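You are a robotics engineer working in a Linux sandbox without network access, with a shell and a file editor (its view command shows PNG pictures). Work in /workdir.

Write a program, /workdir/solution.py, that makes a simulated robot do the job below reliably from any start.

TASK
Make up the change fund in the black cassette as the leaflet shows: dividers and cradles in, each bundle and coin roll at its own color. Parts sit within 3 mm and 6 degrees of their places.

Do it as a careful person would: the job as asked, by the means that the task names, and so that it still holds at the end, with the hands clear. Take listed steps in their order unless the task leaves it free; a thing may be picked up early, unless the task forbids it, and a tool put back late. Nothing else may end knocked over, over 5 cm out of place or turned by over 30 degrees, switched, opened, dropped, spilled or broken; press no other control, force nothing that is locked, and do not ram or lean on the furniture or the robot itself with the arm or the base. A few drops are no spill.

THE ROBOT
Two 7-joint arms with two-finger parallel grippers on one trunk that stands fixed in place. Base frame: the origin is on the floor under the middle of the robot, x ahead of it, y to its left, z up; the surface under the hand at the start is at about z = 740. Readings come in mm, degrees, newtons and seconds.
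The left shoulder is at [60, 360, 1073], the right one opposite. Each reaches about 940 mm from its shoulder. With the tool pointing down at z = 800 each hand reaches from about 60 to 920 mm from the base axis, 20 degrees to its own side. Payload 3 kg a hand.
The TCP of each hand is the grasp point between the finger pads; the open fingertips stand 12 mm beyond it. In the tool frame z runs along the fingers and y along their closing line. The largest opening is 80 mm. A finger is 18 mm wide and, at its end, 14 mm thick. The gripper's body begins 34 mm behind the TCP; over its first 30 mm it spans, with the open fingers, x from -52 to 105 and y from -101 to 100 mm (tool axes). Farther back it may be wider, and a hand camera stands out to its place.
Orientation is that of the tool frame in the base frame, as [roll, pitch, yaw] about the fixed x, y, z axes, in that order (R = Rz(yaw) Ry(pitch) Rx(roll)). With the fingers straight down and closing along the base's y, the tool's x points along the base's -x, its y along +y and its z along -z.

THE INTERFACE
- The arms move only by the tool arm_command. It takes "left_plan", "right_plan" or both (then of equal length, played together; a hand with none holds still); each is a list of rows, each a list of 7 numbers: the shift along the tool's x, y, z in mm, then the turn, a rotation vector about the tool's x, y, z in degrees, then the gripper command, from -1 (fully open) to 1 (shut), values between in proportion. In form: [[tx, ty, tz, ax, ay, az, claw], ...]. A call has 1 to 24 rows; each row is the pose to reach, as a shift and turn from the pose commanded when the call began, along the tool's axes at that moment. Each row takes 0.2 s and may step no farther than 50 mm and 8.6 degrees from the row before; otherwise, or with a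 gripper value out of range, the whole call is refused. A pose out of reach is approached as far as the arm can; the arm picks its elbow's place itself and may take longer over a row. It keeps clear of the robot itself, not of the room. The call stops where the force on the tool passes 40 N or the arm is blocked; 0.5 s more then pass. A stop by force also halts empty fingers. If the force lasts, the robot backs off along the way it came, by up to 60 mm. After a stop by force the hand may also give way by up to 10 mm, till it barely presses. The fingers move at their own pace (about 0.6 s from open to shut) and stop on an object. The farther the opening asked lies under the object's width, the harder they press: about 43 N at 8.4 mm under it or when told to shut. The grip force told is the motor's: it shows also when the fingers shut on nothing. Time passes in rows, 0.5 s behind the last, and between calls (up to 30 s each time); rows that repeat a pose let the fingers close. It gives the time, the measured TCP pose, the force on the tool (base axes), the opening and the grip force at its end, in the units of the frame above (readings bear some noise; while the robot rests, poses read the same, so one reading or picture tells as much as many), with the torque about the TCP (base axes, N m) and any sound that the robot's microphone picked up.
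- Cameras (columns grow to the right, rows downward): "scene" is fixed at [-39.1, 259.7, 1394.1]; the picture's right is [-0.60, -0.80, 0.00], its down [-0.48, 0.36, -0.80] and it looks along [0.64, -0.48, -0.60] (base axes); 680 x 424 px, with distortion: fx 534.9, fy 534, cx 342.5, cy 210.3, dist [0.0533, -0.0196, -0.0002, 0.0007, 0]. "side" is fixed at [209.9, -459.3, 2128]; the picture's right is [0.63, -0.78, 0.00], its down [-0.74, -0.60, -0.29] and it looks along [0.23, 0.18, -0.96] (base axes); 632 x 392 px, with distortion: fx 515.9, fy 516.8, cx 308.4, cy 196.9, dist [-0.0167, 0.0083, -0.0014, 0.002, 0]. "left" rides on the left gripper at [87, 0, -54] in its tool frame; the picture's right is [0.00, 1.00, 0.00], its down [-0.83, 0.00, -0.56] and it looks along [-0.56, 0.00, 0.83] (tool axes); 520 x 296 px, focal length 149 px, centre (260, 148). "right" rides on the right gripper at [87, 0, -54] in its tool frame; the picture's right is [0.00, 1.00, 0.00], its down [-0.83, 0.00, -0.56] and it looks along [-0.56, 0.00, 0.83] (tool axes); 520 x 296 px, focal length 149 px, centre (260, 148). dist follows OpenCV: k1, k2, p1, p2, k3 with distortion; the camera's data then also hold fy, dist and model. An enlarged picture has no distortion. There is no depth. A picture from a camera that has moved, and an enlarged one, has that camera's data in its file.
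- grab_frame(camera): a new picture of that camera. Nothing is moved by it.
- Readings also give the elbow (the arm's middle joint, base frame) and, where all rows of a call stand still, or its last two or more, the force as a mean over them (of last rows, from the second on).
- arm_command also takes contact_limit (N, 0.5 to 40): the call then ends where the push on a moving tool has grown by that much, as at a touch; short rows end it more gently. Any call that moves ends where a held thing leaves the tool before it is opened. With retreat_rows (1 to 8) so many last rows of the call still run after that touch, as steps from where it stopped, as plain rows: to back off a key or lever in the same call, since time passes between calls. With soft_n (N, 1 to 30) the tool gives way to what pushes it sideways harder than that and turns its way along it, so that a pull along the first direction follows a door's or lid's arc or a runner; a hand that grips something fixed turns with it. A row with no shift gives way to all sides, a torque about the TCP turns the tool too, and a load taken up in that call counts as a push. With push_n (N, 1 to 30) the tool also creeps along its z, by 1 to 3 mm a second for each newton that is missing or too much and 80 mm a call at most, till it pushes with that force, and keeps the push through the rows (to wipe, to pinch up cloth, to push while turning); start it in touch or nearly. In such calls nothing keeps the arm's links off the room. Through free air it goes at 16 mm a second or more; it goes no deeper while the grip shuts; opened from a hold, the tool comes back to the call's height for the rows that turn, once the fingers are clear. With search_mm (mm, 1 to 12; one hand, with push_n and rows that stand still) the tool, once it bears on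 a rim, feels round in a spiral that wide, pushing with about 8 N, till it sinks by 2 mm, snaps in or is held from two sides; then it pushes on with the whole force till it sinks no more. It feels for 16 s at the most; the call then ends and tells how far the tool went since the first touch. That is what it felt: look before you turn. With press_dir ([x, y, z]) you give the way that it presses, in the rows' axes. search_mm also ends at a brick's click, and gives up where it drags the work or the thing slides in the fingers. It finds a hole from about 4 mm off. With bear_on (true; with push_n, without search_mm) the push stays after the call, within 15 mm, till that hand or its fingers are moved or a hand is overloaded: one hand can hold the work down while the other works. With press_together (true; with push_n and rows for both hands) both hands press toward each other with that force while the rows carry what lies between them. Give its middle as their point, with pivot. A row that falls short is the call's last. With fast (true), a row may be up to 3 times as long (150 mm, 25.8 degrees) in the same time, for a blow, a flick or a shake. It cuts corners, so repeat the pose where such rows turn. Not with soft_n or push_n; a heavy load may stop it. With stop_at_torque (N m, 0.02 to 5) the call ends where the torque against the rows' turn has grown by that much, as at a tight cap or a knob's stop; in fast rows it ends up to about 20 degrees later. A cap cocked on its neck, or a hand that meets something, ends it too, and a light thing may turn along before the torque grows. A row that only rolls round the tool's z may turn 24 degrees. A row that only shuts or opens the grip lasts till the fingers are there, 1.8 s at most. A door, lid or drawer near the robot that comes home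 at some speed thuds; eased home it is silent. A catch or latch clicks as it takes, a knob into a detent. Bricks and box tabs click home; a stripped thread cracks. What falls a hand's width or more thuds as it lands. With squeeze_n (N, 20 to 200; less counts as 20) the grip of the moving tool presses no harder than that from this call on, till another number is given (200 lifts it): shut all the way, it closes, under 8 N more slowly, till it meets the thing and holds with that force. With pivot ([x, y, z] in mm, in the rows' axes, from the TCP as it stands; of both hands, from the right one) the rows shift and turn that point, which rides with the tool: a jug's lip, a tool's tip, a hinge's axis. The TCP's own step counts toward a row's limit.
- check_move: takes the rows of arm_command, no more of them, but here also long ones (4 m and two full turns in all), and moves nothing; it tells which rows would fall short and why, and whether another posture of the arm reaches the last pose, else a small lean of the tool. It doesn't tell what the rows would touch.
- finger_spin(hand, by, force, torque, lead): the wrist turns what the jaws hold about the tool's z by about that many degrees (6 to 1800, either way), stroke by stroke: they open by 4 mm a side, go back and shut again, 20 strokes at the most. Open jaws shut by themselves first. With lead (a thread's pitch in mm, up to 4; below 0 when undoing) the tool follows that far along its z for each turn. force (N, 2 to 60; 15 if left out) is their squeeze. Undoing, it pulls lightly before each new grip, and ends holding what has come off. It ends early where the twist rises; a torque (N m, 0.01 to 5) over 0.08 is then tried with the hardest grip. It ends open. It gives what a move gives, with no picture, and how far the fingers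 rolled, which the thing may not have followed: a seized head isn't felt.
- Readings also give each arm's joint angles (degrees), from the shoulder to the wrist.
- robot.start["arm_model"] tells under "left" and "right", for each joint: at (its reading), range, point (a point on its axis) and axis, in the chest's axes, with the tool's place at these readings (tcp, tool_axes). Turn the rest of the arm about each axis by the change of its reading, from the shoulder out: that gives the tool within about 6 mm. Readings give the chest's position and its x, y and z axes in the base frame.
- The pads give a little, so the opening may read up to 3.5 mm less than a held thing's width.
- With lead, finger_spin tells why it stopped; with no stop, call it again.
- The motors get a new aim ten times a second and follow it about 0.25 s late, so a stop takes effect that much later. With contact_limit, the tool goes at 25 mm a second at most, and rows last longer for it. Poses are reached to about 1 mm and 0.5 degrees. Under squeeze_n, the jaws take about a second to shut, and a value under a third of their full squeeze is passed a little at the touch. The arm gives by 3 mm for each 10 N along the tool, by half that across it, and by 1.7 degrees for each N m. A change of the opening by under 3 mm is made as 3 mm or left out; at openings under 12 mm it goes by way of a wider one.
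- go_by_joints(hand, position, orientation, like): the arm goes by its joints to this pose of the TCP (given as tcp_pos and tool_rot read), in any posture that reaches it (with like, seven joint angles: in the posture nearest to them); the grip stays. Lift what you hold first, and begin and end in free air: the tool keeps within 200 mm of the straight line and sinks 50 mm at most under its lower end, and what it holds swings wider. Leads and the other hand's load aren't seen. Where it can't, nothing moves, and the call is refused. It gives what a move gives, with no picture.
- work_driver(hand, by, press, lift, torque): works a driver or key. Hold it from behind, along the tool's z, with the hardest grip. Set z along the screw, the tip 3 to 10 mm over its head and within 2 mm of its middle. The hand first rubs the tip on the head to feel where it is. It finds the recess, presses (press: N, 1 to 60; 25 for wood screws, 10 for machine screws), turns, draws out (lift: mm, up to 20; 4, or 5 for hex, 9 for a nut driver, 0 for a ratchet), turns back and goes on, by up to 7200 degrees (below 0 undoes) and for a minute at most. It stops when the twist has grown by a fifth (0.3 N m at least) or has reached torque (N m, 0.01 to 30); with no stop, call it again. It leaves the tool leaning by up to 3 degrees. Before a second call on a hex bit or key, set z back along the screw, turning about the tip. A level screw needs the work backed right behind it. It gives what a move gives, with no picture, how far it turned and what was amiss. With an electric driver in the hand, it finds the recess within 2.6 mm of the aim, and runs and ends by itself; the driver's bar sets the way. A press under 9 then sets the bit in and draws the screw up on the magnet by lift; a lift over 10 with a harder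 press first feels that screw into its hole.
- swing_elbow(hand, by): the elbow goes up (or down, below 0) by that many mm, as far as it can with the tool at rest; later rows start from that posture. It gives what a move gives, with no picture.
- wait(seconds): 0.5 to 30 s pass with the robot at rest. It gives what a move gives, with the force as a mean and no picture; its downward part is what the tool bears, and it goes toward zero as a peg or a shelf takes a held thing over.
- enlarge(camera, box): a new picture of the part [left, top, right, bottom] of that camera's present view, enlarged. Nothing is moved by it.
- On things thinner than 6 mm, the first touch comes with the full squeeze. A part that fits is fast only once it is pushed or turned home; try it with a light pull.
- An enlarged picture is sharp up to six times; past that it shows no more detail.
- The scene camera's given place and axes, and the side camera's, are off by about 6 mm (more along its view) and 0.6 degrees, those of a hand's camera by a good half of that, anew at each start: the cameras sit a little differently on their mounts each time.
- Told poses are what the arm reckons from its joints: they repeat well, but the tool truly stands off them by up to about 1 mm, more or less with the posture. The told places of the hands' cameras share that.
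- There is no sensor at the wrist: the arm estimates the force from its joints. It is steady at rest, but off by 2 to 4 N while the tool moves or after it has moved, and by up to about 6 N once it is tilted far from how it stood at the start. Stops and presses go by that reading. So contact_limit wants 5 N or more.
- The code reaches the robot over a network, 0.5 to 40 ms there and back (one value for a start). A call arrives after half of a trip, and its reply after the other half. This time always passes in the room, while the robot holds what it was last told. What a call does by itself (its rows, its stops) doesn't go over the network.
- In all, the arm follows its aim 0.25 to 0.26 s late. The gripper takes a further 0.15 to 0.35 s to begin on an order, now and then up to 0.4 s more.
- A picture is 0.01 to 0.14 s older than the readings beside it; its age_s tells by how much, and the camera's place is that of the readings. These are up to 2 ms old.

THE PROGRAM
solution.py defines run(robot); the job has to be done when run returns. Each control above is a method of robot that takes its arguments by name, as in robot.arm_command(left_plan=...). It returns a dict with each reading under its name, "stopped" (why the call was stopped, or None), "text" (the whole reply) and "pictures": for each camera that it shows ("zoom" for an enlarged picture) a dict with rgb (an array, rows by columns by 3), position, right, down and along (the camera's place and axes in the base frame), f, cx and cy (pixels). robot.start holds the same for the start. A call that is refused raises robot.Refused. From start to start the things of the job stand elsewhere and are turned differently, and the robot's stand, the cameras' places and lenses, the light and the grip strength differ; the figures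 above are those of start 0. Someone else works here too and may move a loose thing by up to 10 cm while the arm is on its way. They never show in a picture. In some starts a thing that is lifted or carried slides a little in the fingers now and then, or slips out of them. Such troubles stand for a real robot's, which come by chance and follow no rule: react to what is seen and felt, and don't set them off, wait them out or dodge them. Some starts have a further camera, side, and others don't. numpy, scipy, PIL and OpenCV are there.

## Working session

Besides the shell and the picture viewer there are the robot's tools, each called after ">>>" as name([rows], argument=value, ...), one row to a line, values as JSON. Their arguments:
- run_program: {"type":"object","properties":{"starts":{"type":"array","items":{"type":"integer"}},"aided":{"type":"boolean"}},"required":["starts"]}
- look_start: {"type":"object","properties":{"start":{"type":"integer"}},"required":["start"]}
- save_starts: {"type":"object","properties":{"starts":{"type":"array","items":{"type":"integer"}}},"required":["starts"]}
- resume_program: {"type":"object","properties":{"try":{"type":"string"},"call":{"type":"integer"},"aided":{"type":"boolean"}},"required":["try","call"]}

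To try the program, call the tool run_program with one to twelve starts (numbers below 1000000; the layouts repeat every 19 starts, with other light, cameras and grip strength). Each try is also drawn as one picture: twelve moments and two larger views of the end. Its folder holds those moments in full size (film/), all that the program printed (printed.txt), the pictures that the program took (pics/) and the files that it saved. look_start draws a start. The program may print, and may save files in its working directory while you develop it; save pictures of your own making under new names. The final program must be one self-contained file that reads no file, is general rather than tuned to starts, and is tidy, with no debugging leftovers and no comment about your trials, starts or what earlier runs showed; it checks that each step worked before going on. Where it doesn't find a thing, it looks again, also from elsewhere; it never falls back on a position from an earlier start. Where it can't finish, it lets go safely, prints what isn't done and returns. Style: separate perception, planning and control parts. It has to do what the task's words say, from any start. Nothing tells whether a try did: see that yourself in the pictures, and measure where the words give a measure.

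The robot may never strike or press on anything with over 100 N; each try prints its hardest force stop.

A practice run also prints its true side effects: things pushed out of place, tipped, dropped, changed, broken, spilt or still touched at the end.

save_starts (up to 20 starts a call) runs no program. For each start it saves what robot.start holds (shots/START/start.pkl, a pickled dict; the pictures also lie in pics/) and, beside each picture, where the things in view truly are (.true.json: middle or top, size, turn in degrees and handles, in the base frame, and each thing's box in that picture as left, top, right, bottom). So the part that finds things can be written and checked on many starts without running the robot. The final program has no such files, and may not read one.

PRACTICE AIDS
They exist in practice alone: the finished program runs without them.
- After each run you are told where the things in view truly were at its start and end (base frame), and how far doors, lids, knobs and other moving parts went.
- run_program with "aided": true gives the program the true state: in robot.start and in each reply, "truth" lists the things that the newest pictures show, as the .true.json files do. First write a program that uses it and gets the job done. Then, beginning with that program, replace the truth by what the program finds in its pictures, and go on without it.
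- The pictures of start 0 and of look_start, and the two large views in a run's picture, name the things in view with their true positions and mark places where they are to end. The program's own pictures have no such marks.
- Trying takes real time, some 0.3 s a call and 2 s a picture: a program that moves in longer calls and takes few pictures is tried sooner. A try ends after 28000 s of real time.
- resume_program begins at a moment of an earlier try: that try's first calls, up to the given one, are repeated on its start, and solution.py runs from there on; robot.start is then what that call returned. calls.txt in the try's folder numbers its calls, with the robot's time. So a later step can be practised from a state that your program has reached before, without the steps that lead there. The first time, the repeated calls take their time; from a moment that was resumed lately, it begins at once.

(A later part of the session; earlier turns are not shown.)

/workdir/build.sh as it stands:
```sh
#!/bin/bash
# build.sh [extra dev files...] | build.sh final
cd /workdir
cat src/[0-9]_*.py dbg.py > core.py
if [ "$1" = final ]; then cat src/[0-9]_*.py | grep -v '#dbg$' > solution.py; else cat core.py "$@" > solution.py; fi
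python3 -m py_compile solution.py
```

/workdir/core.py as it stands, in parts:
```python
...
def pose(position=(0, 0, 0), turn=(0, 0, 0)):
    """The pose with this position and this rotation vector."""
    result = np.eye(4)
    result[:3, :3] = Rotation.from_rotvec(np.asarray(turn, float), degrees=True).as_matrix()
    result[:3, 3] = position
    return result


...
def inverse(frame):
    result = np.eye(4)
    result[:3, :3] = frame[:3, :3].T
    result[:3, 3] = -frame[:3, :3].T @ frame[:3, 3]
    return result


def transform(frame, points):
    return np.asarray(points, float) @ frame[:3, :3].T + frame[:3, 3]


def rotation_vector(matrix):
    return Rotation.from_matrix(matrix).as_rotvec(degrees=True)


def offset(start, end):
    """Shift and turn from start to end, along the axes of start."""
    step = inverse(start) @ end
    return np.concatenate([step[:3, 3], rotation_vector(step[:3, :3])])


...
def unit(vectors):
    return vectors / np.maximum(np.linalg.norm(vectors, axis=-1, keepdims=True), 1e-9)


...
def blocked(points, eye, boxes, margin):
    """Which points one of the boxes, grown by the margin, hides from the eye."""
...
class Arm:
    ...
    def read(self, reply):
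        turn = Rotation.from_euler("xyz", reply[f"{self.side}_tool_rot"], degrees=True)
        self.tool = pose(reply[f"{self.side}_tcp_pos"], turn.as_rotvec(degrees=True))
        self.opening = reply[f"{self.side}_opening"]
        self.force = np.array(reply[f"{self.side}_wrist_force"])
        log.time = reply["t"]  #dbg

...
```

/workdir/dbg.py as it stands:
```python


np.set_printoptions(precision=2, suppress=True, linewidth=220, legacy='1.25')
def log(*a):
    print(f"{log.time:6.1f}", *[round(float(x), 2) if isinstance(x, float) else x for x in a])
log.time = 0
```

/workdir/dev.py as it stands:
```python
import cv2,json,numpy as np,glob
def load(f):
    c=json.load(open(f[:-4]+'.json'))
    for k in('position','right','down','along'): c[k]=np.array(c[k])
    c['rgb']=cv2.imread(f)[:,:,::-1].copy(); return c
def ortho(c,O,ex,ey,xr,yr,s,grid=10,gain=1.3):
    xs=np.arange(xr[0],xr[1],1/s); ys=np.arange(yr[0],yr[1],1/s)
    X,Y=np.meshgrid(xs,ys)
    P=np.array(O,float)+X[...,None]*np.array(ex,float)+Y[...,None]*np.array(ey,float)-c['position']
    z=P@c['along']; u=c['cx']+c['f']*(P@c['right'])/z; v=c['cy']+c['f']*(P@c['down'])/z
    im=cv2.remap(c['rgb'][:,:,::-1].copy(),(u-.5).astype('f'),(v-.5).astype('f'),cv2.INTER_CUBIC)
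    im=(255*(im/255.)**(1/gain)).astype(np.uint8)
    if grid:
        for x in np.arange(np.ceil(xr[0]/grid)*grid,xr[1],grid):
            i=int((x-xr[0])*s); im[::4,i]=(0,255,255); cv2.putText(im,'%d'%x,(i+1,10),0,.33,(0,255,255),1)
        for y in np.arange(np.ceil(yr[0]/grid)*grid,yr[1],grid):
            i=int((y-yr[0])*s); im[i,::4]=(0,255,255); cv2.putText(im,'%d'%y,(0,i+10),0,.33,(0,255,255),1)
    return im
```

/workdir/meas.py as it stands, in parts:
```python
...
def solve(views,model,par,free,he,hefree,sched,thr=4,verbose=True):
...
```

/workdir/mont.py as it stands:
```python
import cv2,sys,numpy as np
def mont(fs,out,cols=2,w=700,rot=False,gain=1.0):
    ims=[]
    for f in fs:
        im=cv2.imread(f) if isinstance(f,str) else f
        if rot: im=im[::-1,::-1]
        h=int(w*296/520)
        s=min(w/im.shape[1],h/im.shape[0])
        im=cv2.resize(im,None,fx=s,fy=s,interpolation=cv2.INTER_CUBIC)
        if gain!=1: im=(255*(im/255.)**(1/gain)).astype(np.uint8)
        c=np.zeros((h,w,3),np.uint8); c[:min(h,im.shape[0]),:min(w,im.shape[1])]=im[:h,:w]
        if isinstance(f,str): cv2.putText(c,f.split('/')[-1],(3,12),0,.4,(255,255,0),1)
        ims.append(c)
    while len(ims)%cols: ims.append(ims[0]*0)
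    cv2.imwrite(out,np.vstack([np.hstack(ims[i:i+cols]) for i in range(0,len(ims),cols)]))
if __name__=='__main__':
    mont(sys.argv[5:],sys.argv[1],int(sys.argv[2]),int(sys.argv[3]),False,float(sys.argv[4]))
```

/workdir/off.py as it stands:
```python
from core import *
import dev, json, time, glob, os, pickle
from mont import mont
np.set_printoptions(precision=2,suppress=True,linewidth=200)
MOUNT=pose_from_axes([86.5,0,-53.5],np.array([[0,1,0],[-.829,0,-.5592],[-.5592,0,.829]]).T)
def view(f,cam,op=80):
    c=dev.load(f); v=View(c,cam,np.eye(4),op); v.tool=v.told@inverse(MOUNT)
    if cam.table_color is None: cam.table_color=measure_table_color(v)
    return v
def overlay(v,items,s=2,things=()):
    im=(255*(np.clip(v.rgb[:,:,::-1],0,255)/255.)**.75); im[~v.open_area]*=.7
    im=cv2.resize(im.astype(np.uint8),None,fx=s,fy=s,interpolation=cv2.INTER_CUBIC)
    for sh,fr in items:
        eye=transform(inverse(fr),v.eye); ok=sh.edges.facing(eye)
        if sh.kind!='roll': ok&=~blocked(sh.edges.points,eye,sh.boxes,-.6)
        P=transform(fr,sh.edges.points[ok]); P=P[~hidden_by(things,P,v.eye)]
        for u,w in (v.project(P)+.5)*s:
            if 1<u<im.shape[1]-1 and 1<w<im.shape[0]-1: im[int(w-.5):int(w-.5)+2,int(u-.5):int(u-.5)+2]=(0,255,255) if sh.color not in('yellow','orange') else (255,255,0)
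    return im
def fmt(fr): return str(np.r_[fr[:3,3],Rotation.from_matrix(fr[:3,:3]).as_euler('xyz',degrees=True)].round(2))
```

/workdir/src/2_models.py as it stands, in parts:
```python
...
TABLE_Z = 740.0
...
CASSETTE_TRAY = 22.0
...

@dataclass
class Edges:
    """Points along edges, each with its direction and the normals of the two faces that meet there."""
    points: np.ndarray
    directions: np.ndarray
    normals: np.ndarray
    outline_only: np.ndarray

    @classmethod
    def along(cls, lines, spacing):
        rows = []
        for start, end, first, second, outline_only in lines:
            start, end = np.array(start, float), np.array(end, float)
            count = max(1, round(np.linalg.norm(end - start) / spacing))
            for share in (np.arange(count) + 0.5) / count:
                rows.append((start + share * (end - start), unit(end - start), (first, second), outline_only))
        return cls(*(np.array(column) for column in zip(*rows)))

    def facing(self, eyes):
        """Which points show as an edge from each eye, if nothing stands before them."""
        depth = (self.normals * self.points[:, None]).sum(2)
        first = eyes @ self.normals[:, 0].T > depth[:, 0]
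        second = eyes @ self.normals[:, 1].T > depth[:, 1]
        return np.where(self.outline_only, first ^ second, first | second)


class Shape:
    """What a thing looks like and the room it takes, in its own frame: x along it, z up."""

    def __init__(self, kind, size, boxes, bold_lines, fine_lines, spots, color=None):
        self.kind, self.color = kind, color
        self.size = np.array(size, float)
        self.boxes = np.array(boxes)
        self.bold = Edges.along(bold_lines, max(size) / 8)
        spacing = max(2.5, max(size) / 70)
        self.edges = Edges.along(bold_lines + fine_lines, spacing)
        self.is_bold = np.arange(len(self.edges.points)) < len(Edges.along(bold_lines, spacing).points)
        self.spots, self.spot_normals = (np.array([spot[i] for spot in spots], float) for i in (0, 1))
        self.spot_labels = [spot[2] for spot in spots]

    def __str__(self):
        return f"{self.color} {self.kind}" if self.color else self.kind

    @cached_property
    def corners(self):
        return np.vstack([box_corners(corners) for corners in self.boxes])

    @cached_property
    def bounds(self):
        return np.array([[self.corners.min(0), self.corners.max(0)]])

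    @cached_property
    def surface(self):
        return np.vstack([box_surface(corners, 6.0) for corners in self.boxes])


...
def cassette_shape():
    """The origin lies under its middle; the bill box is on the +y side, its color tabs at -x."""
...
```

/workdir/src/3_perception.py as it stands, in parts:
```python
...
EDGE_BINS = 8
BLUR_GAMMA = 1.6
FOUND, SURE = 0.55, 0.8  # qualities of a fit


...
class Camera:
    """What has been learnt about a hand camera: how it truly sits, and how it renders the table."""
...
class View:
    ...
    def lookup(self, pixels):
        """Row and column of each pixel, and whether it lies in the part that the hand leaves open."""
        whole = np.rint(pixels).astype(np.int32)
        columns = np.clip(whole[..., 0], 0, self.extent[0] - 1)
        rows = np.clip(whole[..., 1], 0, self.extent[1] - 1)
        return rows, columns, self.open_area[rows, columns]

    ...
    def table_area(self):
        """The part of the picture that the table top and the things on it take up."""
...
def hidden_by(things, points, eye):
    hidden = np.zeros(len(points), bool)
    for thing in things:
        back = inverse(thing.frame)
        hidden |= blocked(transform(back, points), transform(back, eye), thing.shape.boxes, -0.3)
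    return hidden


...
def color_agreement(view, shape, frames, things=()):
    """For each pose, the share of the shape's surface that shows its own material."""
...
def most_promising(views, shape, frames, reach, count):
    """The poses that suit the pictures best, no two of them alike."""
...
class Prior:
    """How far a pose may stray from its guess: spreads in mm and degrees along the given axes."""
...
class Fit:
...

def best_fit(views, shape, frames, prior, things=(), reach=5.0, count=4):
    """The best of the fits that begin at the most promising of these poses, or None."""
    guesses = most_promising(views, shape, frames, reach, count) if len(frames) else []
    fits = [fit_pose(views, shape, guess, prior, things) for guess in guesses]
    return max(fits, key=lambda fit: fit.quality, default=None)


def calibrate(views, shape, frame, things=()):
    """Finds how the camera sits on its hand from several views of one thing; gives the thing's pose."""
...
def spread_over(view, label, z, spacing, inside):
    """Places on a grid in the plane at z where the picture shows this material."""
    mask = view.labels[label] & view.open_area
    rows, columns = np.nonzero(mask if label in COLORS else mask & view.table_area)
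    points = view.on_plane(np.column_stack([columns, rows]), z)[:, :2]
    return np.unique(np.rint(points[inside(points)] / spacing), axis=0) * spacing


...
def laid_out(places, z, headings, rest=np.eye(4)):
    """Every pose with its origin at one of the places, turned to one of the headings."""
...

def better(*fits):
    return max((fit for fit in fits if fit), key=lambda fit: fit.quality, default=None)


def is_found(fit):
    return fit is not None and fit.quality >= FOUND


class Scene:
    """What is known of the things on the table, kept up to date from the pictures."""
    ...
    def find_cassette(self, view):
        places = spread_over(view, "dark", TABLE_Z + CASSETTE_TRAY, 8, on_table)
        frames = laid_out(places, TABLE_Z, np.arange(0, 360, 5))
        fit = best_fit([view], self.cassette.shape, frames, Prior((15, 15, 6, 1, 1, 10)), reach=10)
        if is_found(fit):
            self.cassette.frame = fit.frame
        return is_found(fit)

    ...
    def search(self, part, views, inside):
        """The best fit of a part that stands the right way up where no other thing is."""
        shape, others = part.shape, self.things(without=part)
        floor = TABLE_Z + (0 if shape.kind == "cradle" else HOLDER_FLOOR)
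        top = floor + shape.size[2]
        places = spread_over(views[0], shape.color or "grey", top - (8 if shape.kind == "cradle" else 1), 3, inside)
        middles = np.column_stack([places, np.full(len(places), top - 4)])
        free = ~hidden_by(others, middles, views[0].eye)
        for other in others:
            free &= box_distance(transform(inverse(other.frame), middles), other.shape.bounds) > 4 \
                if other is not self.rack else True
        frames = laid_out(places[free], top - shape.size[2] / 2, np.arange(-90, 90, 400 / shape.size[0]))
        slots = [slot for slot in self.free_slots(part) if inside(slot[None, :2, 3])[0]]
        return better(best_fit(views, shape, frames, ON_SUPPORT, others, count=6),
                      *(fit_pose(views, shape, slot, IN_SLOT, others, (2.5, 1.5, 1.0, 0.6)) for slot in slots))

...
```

```bash
cd /workdir; grep -n -A40 "== blue bundle" runs/011_start4/printed.txt | grep -v settle | cut -c1-60,200-300 | head -24; grep -h "leaflet\|calibrated" runs/011_start*/printed.txt | cut -c1-170; ls runs/011_start4/pics/*left.png | tail -6 | xargs python3 mont.py v/a.png 2 780 1.3
```

```text
217: 370.0 == blue bundle
218- 370.0  grasp [ 0.  0. 29.] [0. 0. 0.] 22.8 0
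219- 374.3   track 0.99 1.0 [-0.33 -1.99  0.79 -1.26  0.94 -
222- 379.6     opening 0.0 10.5 10.5 [ 0.2  0.5 -0.5]
223- 385.2   in hand 0.84 0.79 [ 0.86 -0.15 -6.84 -0.49 -1.4
224- 385.2   cassette 0.91 0.9 [ 0.05 -0.1  -0.09  0.02  0.0
227- 391.7     stop: stopped in row 20 (left hand): the forc26 -0.21  0.01] F [-0.5  0.7 -0.5] op 10.5
228- 391.7   sunk [ 0.63 -0.08  7.08  0.26 -0.21 -0.01] [-2.
229- 395.1   in hand 0.83 0.79 [ 0.44 -0.09 -1.45 -0.52 -1.2
230- 395.1   cassette 0.92 0.9 [-0.27  0.57  0.39  0.06  0.0
235- 403.0     stop: stopped in row 20 (left hand): the forc11 -0.22 -0.06] F [0.3 0.5 0.4] op 10.5
236- 403.0   sunk [ 0.63 -0.05  7.85  0.12 -0.22  0.06] [0.5
237- 406.4   in hand 0.8 0.68 [ 0.04 -0.42 -1.07 -0.16 -1.37
238- 406.4   slid 0.83 0.93 [11.54 -0.52 -0.13 -0.45 -1.08  
239- 406.4   cassette 0.94 0.91 [ 0.08 -0.47 -0.31 -0.02 -0.
245- 413.3     stop: stopped in row 11 (left hand): the forc -0.17  -0.08   0.05] F [-1.6  0.2  0.9] op 10.5
246- 413.3   sunk [ 0.07 -0.22 28.5   0.17 -0.08 -0.06] [-2.
247- 416.3   in hand 0.94 0.8 [-1.81  0.03  0.28  0.05 -3.68
248- 416.3   cassette 0.97 1.0 [ 0.01 -0.15 -0.02 -0.01 -0.0
251- 420.9     stop: stopped in row 11 (left hand): the forc  0.12  -0.22   0.03] F [0.4 0.2 1.1] op 10.5
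252- 420.9   sunk [ 0.32 -0.56 27.42 -0.12 -0.22 -0.01] [0.2
253-orange cradle: [0.5  0.23]
254-green cradle: [0.53 0.56]
255-blue cradle: [0.25 0.48]
  19.9 calibrated [ 624.02 -236.09  739.1    -0.     -0.7    -0.25] [ 1.78 -1.97 -3.46 -0.12  0.05  0.34]
  19.9 leaflet (0.8369565217391305, 1.0, array([ 862.5 , -304.18,  739.99,   -1.5 ,   32.14,    4.87]))
  49.5 calibrated [ 624.55 -233.44  739.59   -0.37   -0.84    0.9 ] [-0.7   0.11  1.87 -0.38  0.24 -1.04]
  19.5 calibrated [625.76 -31.09 737.77  -0.02   0.08   0.39] [ 2.18  0.01 -5.54  0.09  0.42 -0.08]
  19.5 leaflet (0.7634408602150538, 1.0, array([ 837.74, -121.6 ,  740.05,   -1.56,   32.16,    4.78]))
  48.5 calibrated [625.1  -30.22 738.64  -0.03  -0.06   0.29] [-2.04 -1.04  2.02  0.26  0.39  0.23]
  19.9 calibrated [674.36 -80.02 738.69  -0.03   0.01   0.09] [-1.56  0.68  5.1  -0.05 -0.17  0.03]
  19.9 leaflet (0.9080459770114943, 1.0, array([ 915.03, -171.62,  739.53,   -2.4 ,   32.95,    9.31]))
  46.2 calibrated [674.73 -80.16 739.25  -0.02   0.03   0.11] [ 1.21  0.72  6.91 -0.15  0.52  0.03]
  20.2 calibrated [676.82 -79.53 739.43   0.    -0.04   0.  ] [ 0.81 -3.46 -0.33  0.18 -0.12  0.18]
  20.2 leaflet (0.9891304347826086, 0.7445621151456241, array([ 899.58, -121.  ,  739.5 ,    1.84,   32.72,   -6.06]))
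  46.2 calibrated [674.55 -79.49 739.43   0.12   0.09   0.12] [ 3.88 -0.74  3.27  0.43  0.12 -0.41]
```

View /workdir/v/a.png

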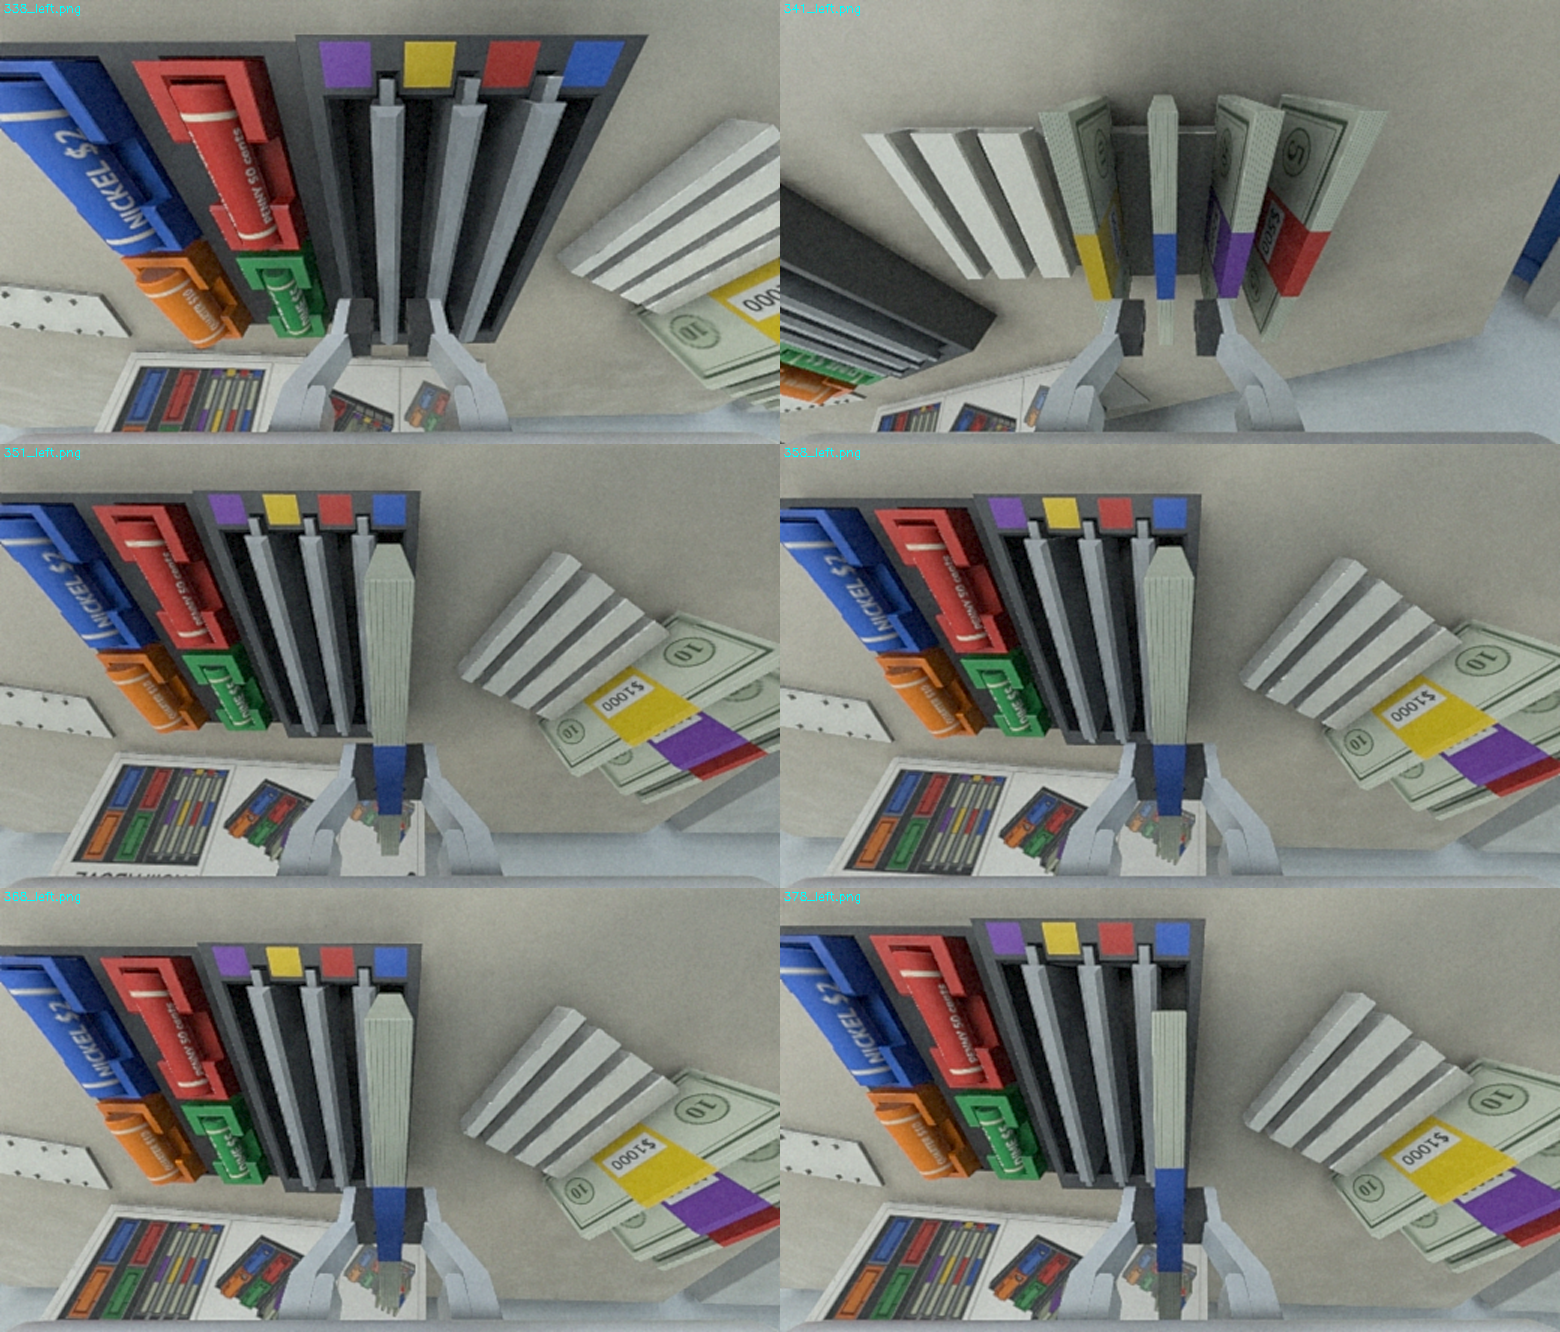

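```bash
cd /workdir && grep -h "survey\|no room" runs/011_start1/printed.txt | cut -c1-150; echo; grep -h "survey divider" runs/011_start0/printed.txt | cut -c1-150;  grep -h "in hand" runs/011_start[04]/printed.txt | cut -c1-100
```

```text
  23.8 survey blue bundle (0.88, 1.0, array([545.32, 306.93, 777.15,   0.13,  -0.25,  -6.88]))
  23.8 survey red bundle (0.84, 0.98, array([554.01, 382.32, 776.68,   0.29,   0.27,  -6.59]))
  23.8 survey yellow bundle (1.0, 1.0, array([540.56, 269.31, 777.94,   0.25,  -0.  ,  -6.78]))
  23.8 survey purple bundle (0.89, 1.0, array([549.89, 345.03, 776.68,   0.66,  -0.13,  -6.8 ]))
  23.8 survey divider (0.85, 1.0, array([898.7 , 202.44, 767.06,  -1.14,   0.06,  -4.08]))
  23.8 survey divider (0.66, 1.0, array([525.43, 153.1 , 767.48,   0.23,   0.15,  -6.83]))
  23.8 survey divider (0.68, 0.86, array([533.24, 164.86, 768.15,   0.  ,  -0.07,  -6.36]))
  52.4 survey orange cradle (0.82, 1.0, array([ 463.89, -232.42,  752.49,    0.16,    0.03,   39.53]))
  52.4 survey green cradle (0.87, 0.96, array([ 544.65, -439.58,  751.72,    0.11,   -0.12,   41.81]))
  52.4 survey blue cradle (0.74, 1.0, array([ 626.24, -225.34,  752.63,    0.18,    0.02,   14.89]))
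  52.4 survey red cradle (0.9, 1.0, array([ 628.43, -309.43,  752.35,    0.07,   -0.1 ,   13.42]))
  52.4 survey orange roll (0.81, 1.0, array([ 748.13, -362.04,  757.13,    0.01,    0.07,   -8.32]))
  52.4 survey blue roll (0.67, 0.7, array([ 745.71, -412.18,  755.82,   -0.  ,   -0.03,   -3.75]))
  52.4 survey red roll (0.88, 0.77, array([ 746.44, -310.03,  754.59,    0.  ,    0.02,   -7.64]))
  52.4 survey green roll (0.82, 0.18, array([ 767.58, -261.05,  754.07,    0.01,    0.08,   -6.34]))
  56.5 survey green roll (0.57, 0.42, array([ 753.79, -260.68,  754.2 ,   -0.01,   -0.04,  -11.59]))
  60.0 survey green roll None
  63.7 survey green roll (0.63, 1.0, array([ 539.95, -415.29,  754.28,   -0.  ,    0.01,   41.91]))
 222.6 survey divider (0.87, 1.0, array([935.98, 197.47, 767.03,  -0.82,   0.03,  -5.82]))
green cradle: there is no room to take the green cradle  t=84.5
green roll: there is no room to take the green roll  t=157.4
divider: there is no room to take the divider  t=222.6
divider: there is no room to take the divider  t=225.1
divider: there is no room to take the divider  t=226.4

  23.9 survey divider (0.88, 1.0, array([939.46,  14.88, 766.92,  -1.15,  -0.02,  -2.34]))
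  23.9 survey divider (0.72, 1.0, array([547.19,  37.61, 766.76,  -0.24,   0.04,  -0.98]))
  23.9 survey divider (0.64, 1.0, array([546.61, -37.87, 766.94,  -0.09,   0.11,  -1.48]))
  73.6   in hand 0.92 1.0 [ 0.36 -0.8  -0.12 -0.13  0.36 -0.06]
  81.4   in hand 0.92 1.0 [ 0.02 -0.15 -0.15  0.21 -0.18 -0.15]
 121.6   in hand 0.94 0.91 [-0.11 -0.46 -0.54  0.2   1.03  0.71]
 145.6   in hand 0.91 1.0 [ 0.32 -0.74 -0.02  0.36 -2.97 -0.83]
 167.2   in hand 0.87 1.0 [-2.06 -0.73  0.57  0.02 -0.68 -0.49]
 188.8   in hand 0.9 0.81 [-3.   -0.22  1.2  -0.   -0.89 -0.15]
 211.5   in hand 0.79 0.87 [-0.79 -0.62 -1.01  0.    0.25 -0.36]
 234.2   in hand 0.89 0.97 [ 1.38 -0.6  -1.1  -0.01  0.97 -0.51]
 262.7   in hand 0.98 1.0 [ 1.66  1.14 -1.39 -0.25  0.12  0.04]
 290.9   in hand 0.97 1.0 [ 0.56  1.45 -0.88  1.32  0.01  0.06]
 296.8   in hand 0.95 1.0 [ 0.18 -0.53 -0.44 -1.4  -1.76  0.08]
 320.5   in hand 0.8 0.68 [  1.43   0.49 -10.24  -0.45  -1.49   0.55]
 327.8   in hand 0.82 1.0 [-0.53  0.26  2.55 -0.15 -2.45  0.02]
 336.5   in hand 0.73 1.0 [ 0.86 -0.24  0.16 -0.14  0.38  0.19]
 345.8   in hand 0.64 1.0 [ 0.79  1.15  0.3   0.55  1.34 -0.35]
  82.4   in hand 0.93 1.0 [-0.05 -0.24 -0.76 -0.03  0.12  0.18]
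 112.3   in hand 0.92 0.84 [-0.01 -0.78 -0.28  0.03  0.83  0.04]
 136.2   in hand 0.9 1.0 [ 0.03  0.24 -0.33  0.31  0.16 -0.23]
 160.8   in hand 0.85 1.0 [-0.01 -0.01 -0.41  0.43 -0.16 -0.04]
 185.2   in hand 0.75 0.95 [-2.58 -0.95  0.83  0.   -0.72  0.17]
 207.5   in hand 0.91 0.82 [-0.42 -0.36  0.53 -0.01 -0.25 -0.04]
 231.7   in hand 0.93 0.93 [ 1.22  0.15 -0.7   0.02  0.52  0.06]
 255.8   in hand 0.88 0.92 [ 1.01 -0.52 -1.23 -0.01  0.32  0.17]
 262.0   in hand 0.97 0.95 [ 0.13  0.05 -0.22 -0.02 -1.51  0.02]
 288.0   in hand 0.95 1.0 [ 0.16  0.72 -0.32  0.94 -0.14 -0.03]
 313.9   in hand 0.88 1.0 [ 0.97  1.39 -1.19  1.27  0.23 -0.  ]
 325.1   in hand 0.93 1.0 [-0.35 -0.2  -0.27 -0.28  0.07  0.1 ]
 335.4   in hand 0.91 1.0 [ 0.18  0.07  0.06 -0.21 -0.1   0.  ]
 359.7   in hand 0.91 0.9 [ 0.16  1.33 -0.39  1.01  0.01  0.07]
 385.2   in hand 0.84 0.79 [ 0.86 -0.15 -6.84 -0.49 -1.42 -0.03]
 395.1   in hand 0.83 0.79 [ 0.44 -0.09 -1.45 -0.52 -1.25  0.07]
 406.4   in hand 0.8 0.68 [ 0.04 -0.42 -1.07 -0.16 -1.37 -0.09]
 416.3   in hand 0.94 0.8 [-1.81  0.03  0.28  0.05 -3.68 -0.4 ]
```

```bash
cd /workdir && python3 - <<'EOF'
p='src/3_perception.py'; s=open(p).read()
a=s.index("@dataclass\nclass Matches"); b=s.index("def best_fit")
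s=s[:a]+'''@dataclass
class Matches:
    """Edge points of a shape that the view shows, and the picture's edges that were found near some of them."""
    view: View
    visible: np.ndarray   # indices into the shape's edges
    found: np.ndarray
    points: np.ndarray
    normals: np.ndarray   # in the picture
    outward: np.ndarray   # on the outline 1 or -1, as the normal points; elsewhere 0
    targets: np.ndarray


def steps_across(view, pixels, normals, reach):
    """Which of the pixels have a step in color within reach along their normal, and how far along."""
    offsets = np.arange(-np.ceil(reach.max()) - 3, np.ceil(reach.max()) + 3.5, 0.5)
    strips = pixels[:, None, None] + offsets[:, None, None] * normals[:, None, None]
    strips = strips + np.arange(-2, 3)[:, None] * (normals[:, ::-1] * [1, -1])[:, None, None]
    colors = cv2.remap(view.light, strips.astype(np.float32).reshape(len(pixels), -1, 2), None, cv2.INTER_CUBIC,
                       borderMode=cv2.BORDER_REPLICATE).reshape(len(pixels), len(offsets), 5, 3).mean(2)
    taps = np.arange(-4, 5, dtype=np.float32)
    taps = taps * np.exp(-taps ** 2 / 4)
    slope = np.linalg.norm(cv2.filter2D(colors, -1, 2 * taps[None] / (taps @ np.arange(-4, 5))), axis=2)
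    left, middle, right, offsets = slope[:, :-2], slope[:, 1:-1], slope[:, 2:], offsets[1:-1]
    step = middle / BLUR_GAMMA / np.maximum(colors[:, 1:-1].mean(2), 1) ** (1 - 1 / BLUR_GAMMA)
    peaks = (middle >= left) & (middle > right) & (step > view.edge_threshold) & (np.abs(offsets) <= reach)
    appeal = peaks * np.sqrt(step) * np.exp(-(offsets / reach) ** 2)
    found = np.flatnonzero(appeal.max(1) > 0)
    best = appeal.argmax(1)[found]
    left, middle, right = left[found, best], middle[found, best], right[found, best]
    return found, offsets[best] + 0.25 * (left - right) / (left - 2 * middle + right)


def match_edges(view, shape, frame, reach, things):
    """Looks across each visible edge, as far as reach (mm), for the step in color that it makes."""
    edges, local = shape.edges, inverse(view.frame) @ frame
    eye = inverse(local)[:3, 3]
    placed = transform(local, edges.points)
    pixels = view.pixels(placed)
    resolved = (placed[:, 2] > 15) & (shape.is_bold | (view.focal > 0.7 * placed[:, 2]))
    visible = np.flatnonzero(edges.facing(eye) & view.lookup(pixels)[2] & resolved)
    if shape.kind != "roll":
        visible = visible[~blocked(edges.points[visible], eye, shape.boxes, -0.6)]
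    visible = visible[~hidden_by(things, transform(frame, edges.points[visible]), view.eye)]
    pixels, placed = pixels[visible], placed[visible]

    def in_picture(directions):
        return unit(view.pixels(placed + 0.1 * directions @ local[:3, :3].T) - pixels)

    normals = in_picture(edges.directions[visible])[:, ::-1] * [-1, 1]
    outward = np.sign((in_picture(edges.normals[visible].sum(1)) * normals).sum(1)) * edges.outlining(eye)[visible]
    found, across = np.zeros(0, int), np.zeros(0)
    if len(visible):
        found, across = steps_across(view, pixels, normals, np.clip(reach * view.focal / placed[:, 2:], 1.3, 20))
    return Matches(view, visible, visible[found], edges.points[visible[found]], normals[found], outward[found],
                   pixels[found] + across[:, None] * normals[found])


def edge_residuals(matches, frame):
    """The misses in pixels, their slopes by the thing's and by the camera's pose, and the pixels to a mm."""
    view = matches.view
    arms = matches.points @ frame[:3, :3].T
    placed = transform(inverse(view.frame), arms + frame[:3, 3])
    misses = ((view.pixels(placed) - matches.targets) * matches.normals).sum(1)
    scale = view.focal / placed[:, 2]
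    sideways = (matches.normals * placed[:, :2]).sum(1) / placed[:, 2]
    by_point = scale[:, None] * np.column_stack([matches.normals, -sideways])
    by_base = by_point @ view.frame[:3, :3].T
    by_thing = np.hstack([by_base, np.radians(np.cross(arms, by_base))])
    by_camera = -np.hstack([by_point, np.radians(np.cross(placed, by_point))])
    return misses, by_thing, by_camera, scale


def robust_weights(misses, scale, reach):
    return 1 / (1 + (misses / np.maximum(0.35 * reach * scale, 0.35)) ** 2)


def nudged(frame, step):
    """The pose shifted and turned about its own origin, along the base axes."""
    result = pose(turn=step[3:6]) @ frame
    result[:3, 3] = frame[:3, 3] + step[:3]
    return result


def departure(frame, guess):
    return np.concatenate([frame[:3, 3] - guess[:3, 3], rotation_vector(frame[:3, :3] @ guess[:3, :3].T)])


def edge_support(shape, found, frame, halo):
    """The share of the visible edges that the pictures bear out; the short ones across count as much as the long."""
    lengthwise = np.abs(shape.edges.directions[:, 0]) > 0.9
    hits, tried = np.zeros(2), np.zeros(2)
    for matches in found:
        misses, _, _, scale = edge_residuals(matches, frame)
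        close = np.abs(misses + halo * matches.outward) < np.maximum(0.4 * scale, 0.7)
        hits += np.bincount(lengthwise[matches.found[close]], minlength=2)
        tried += np.bincount(lengthwise[matches.visible], minlength=2)
    return float(np.mean(hits / np.maximum(tried, (12, 25))))


def fit_pose(views, shape, guess, prior, things=(), reaches=WIDE):
    """Moves the guess till the shape's edges lie on those of the pictures."""
    axes = np.eye(7)
    axes[:6, :6] = np.kron(np.eye(2), prior.axes)
    stiffness = axes @ np.diag(1 / np.square((*prior.spread, 0.35))) @ axes.T
    frame, halo = guess, 0.0  # the halo is how many pixels wider than it is the outline shows
    for reach in reaches:
        found = [match_edges(view, shape, frame, reach, things) for view in views]
        for _ in range(2):
            normal, pull = stiffness.copy(), stiffness @ np.append(departure(frame, guess), halo)
            for matches in found:
                misses, slopes, _, scale = edge_residuals(matches, frame)
                misses, slopes = misses + halo * matches.outward, np.column_stack([slopes, matches.outward])
                weights = robust_weights(misses, scale, reach) / max(1.0, reach) ** 2
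                normal += slopes.T @ (slopes * weights[:, None])
                pull += slopes.T @ (misses * weights)
            step = -np.linalg.solve(normal, pull)
            frame, halo = nudged(frame, step), np.clip(halo + step[6], -0.4, 0.4)
    color = np.mean([color_agreement(view, shape, frame[None], things)[0] for view in views])
    return Fit(frame, edge_support(shape, found, frame, halo), color)


def better(*fits):
    return max((fit for fit in fits if fit), key=lambda fit: fit.quality, default=None)


def refit(views, shape, guess, prior, things=()):
    """The best fit near the guess; a long part also gets tries farther along itself."""
    fit = better(*(fit_pose(views, shape, guess, prior, things, reaches) for reaches in (NARROW, WIDE)))
    if fit.quality < 0.92:
        along = (fit_pose(views, shape, fit.frame @ pose(X * x), prior, things, NARROW) for x in (-9, -6, -3, 3, 6, 9))
        rival = better(*along)
        fit = rival if rival.quality > fit.quality + 0.03 else fit
    return fit


'''+s[b:]
s=s.replace('''    fits = [fit_pose(views, shape, guess, prior, things) for guess in guesses]
    return max(fits, key=lambda fit: fit.quality, default=None)''','''    fit = better(*(fit_pose(views, shape, guess, prior, things, reaches) for guess in guesses for reaches in (NARROW, WIDE)))
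    return fit and better(fit, refit(views, shape, fit.frame, prior, things))''')
i=s.rindex("def better("); j=s.index("def is_found"); s=s[:i]+s[j:]
s=s.replace("BLUR_GAMMA = 1.6\n","BLUR_GAMMA = 1.6\nNARROW, WIDE = (1.8, 1.2, 0.8, 0.6), (4, 2.5, 1.5, 1.0, 0.6)  # how far a fit looks for edges, round by round\n")
s=s.replace("IN_SLOT, others, (2.5, 1.5, 1.0, 0.6))","IN_SLOT, others, NARROW)")
open(p,'w').write(s)
p='src/2_models.py'; s=open(p).read()
a=s.index("    def facing(self, eyes)"); b=s.index("class Shape")
s=s[:a]+'''    def faces_seen(self, eyes):
        depth = (self.normals * self.points[:, None]).sum(2)
        return (eyes @ self.normals[:, i].T > depth[:, i] for i in (0, 1))

    def outlining(self, eyes):
        """Which points lie on the outline as seen from each eye."""
        return np.logical_xor(*self.faces_seen(eyes))

    def facing(self, eyes):
        """Which points show as an edge from each eye, if nothing stands before them."""
        first, second = self.faces_seen(eyes)
        return np.where(self.outline_only, first ^ second, first | second)


'''+s[b:]
s=s.replace("count = max(1, round(np.linalg.norm(end - start) / spacing))","count = max(1, round(np.linalg.norm(end - start) / spacing))")
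open(p,'w').write(s)
EOF
./build.sh; ls runs/011_start0/pics/*.png | head -16 | tr '\n' ' '; cat > t2.py <<'EOF'
from off import *
cs=cassette_shape(); ims=[]
F=sorted(glob.glob('runs/011_start0/pics/*.png'))[4:]
for fs in (F[1:5],F[6:10]):
  cam=Camera(); V=[view(f,cam) for f in fs]
  if fs==F[1:5]:
    v=view(F[0],cam); sc=Scene(); sc.find_cassette(v); print('first',fmt(sc.cassette.frame)); C=sc.cassette.frame; ims.append(overlay(v,[(cs,C)]))
  for v in V:
    f=fit_pose([v],cs,pose((625,-230,740)),Prior((15,15,8,1,1,3))); print(fmt(f.frame),f.support)
  C1=calibrate(V,cs,C); print(fmt(C1),offset(np.eye(4),cam.mount_error))
  ims.append(overlay(V[1],[(cs,C1)]))
mont(ims,'v/a.png',2,780)
EOF
python3 t2.py
```

```text
runs/011_start0/pics/000_left.png runs/011_start0/pics/000_right.png runs/011_start0/pics/000_scene.png runs/011_start0/pics/000_side.png runs/011_start0/pics/004_left.png runs/011_start0/pics/008_left.png runs/011_start0/pics/011_zoom.png runs/011_start0/pics/015_zoom.png runs/011_start0/pics/018_zoom.png runs/011_start0/pics/022_left.png runs/011_start0/pics/027_right.png runs/011_start0/pics/031_zoom.png runs/011_start0/pics/035_zoom.png runs/011_start0/pics/038_zoom.png runs/011_start0/pics/042_right.png runs/011_start0/pics/046_right.png Traceback (most recent call last):
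  File "/workdir/t2.py", line 7, in <module>
    v=view(F[0],cam); sc=Scene(); sc.find_cassette(v); print('first',fmt(sc.cassette.frame)); C=sc.cassette.frame; ims.append(overlay(v,[(cs,C)]))
                                                                     ~~~^^^^^^^^^^^^^^^^^^^
  File "/workdir/off.py", line 20, in fmt
    def fmt(fr): return str(np.r_[fr[:3,3],Rotation.from_matrix(fr[:3,:3]).as_euler('xyz',degrees=True)].round(2))
                                  ~~^^^^^^
TypeError: 'NoneType' object is not subscriptable
```

```bash
cd /workdir && cat > t2.py <<'EOF'
from off import *
cs=cassette_shape(); ims=[]
F=sorted(glob.glob('runs/011_start0/pics/*.png'))[4:]
cam=Camera(); v=view(F[0],cam)
places = spread_over(v, "dark", TABLE_Z + CASSETTE_TRAY, 8, on_table)
frames = laid_out(places, TABLE_Z, np.arange(0, 360, 5))
for g in most_promising([v],cs,frames,10,4):
    f=fit_pose([v],cs,g,Prior((15, 15, 6, 1, 1, 10))); print(fmt(g),fmt(f.frame),f.support,f.color)
    if not ims: ims.append(overlay(v,[(cs,f.frame)]))
f=fit_pose([v],cs,pose((625,-230,740)),Prior((15,15,8,1,1,3))); print(fmt(f.frame),f.support,f.color)
ims[0][cv2.resize(v.table_area.astype(np.uint8),None,fx=2,fy=2)==0]//=2
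for f in F[1:4]: ims.append(overlay(view(f,cam),[(cs,pose((625,-230,740)))]))
mont(ims,'v/a.png',2,780)
EOF
python3 t2.py
```

```text
[ 624. -240.  740.    0.    0.    0.] [ 625.47 -235.19  742.15    0.57    0.08    0.36] 0.7673350041771094 0.680801469896781
[ 616. -240.  740.    0.    0.   -5.] [ 615.18 -239.86  740.44   -0.11    0.41   -5.16] 0.426984126984127 0.5765079321905654
[ 632. -248.  740.    0.    0.    5.] [ 631.32 -246.56  742.34   -0.34    0.02    3.83] 0.3228458049886621 0.7477760601776686
[ 632. -240.  740.    0.    0.   -5.] [ 632.43 -242.94  738.65   -0.45   -0.14   -4.03] 0.48662819984430095 0.5120744110512007
[ 626.13 -229.04  741.36    0.62   -0.22    0.15] 0.6557017543859649 0.6326848783860647
```

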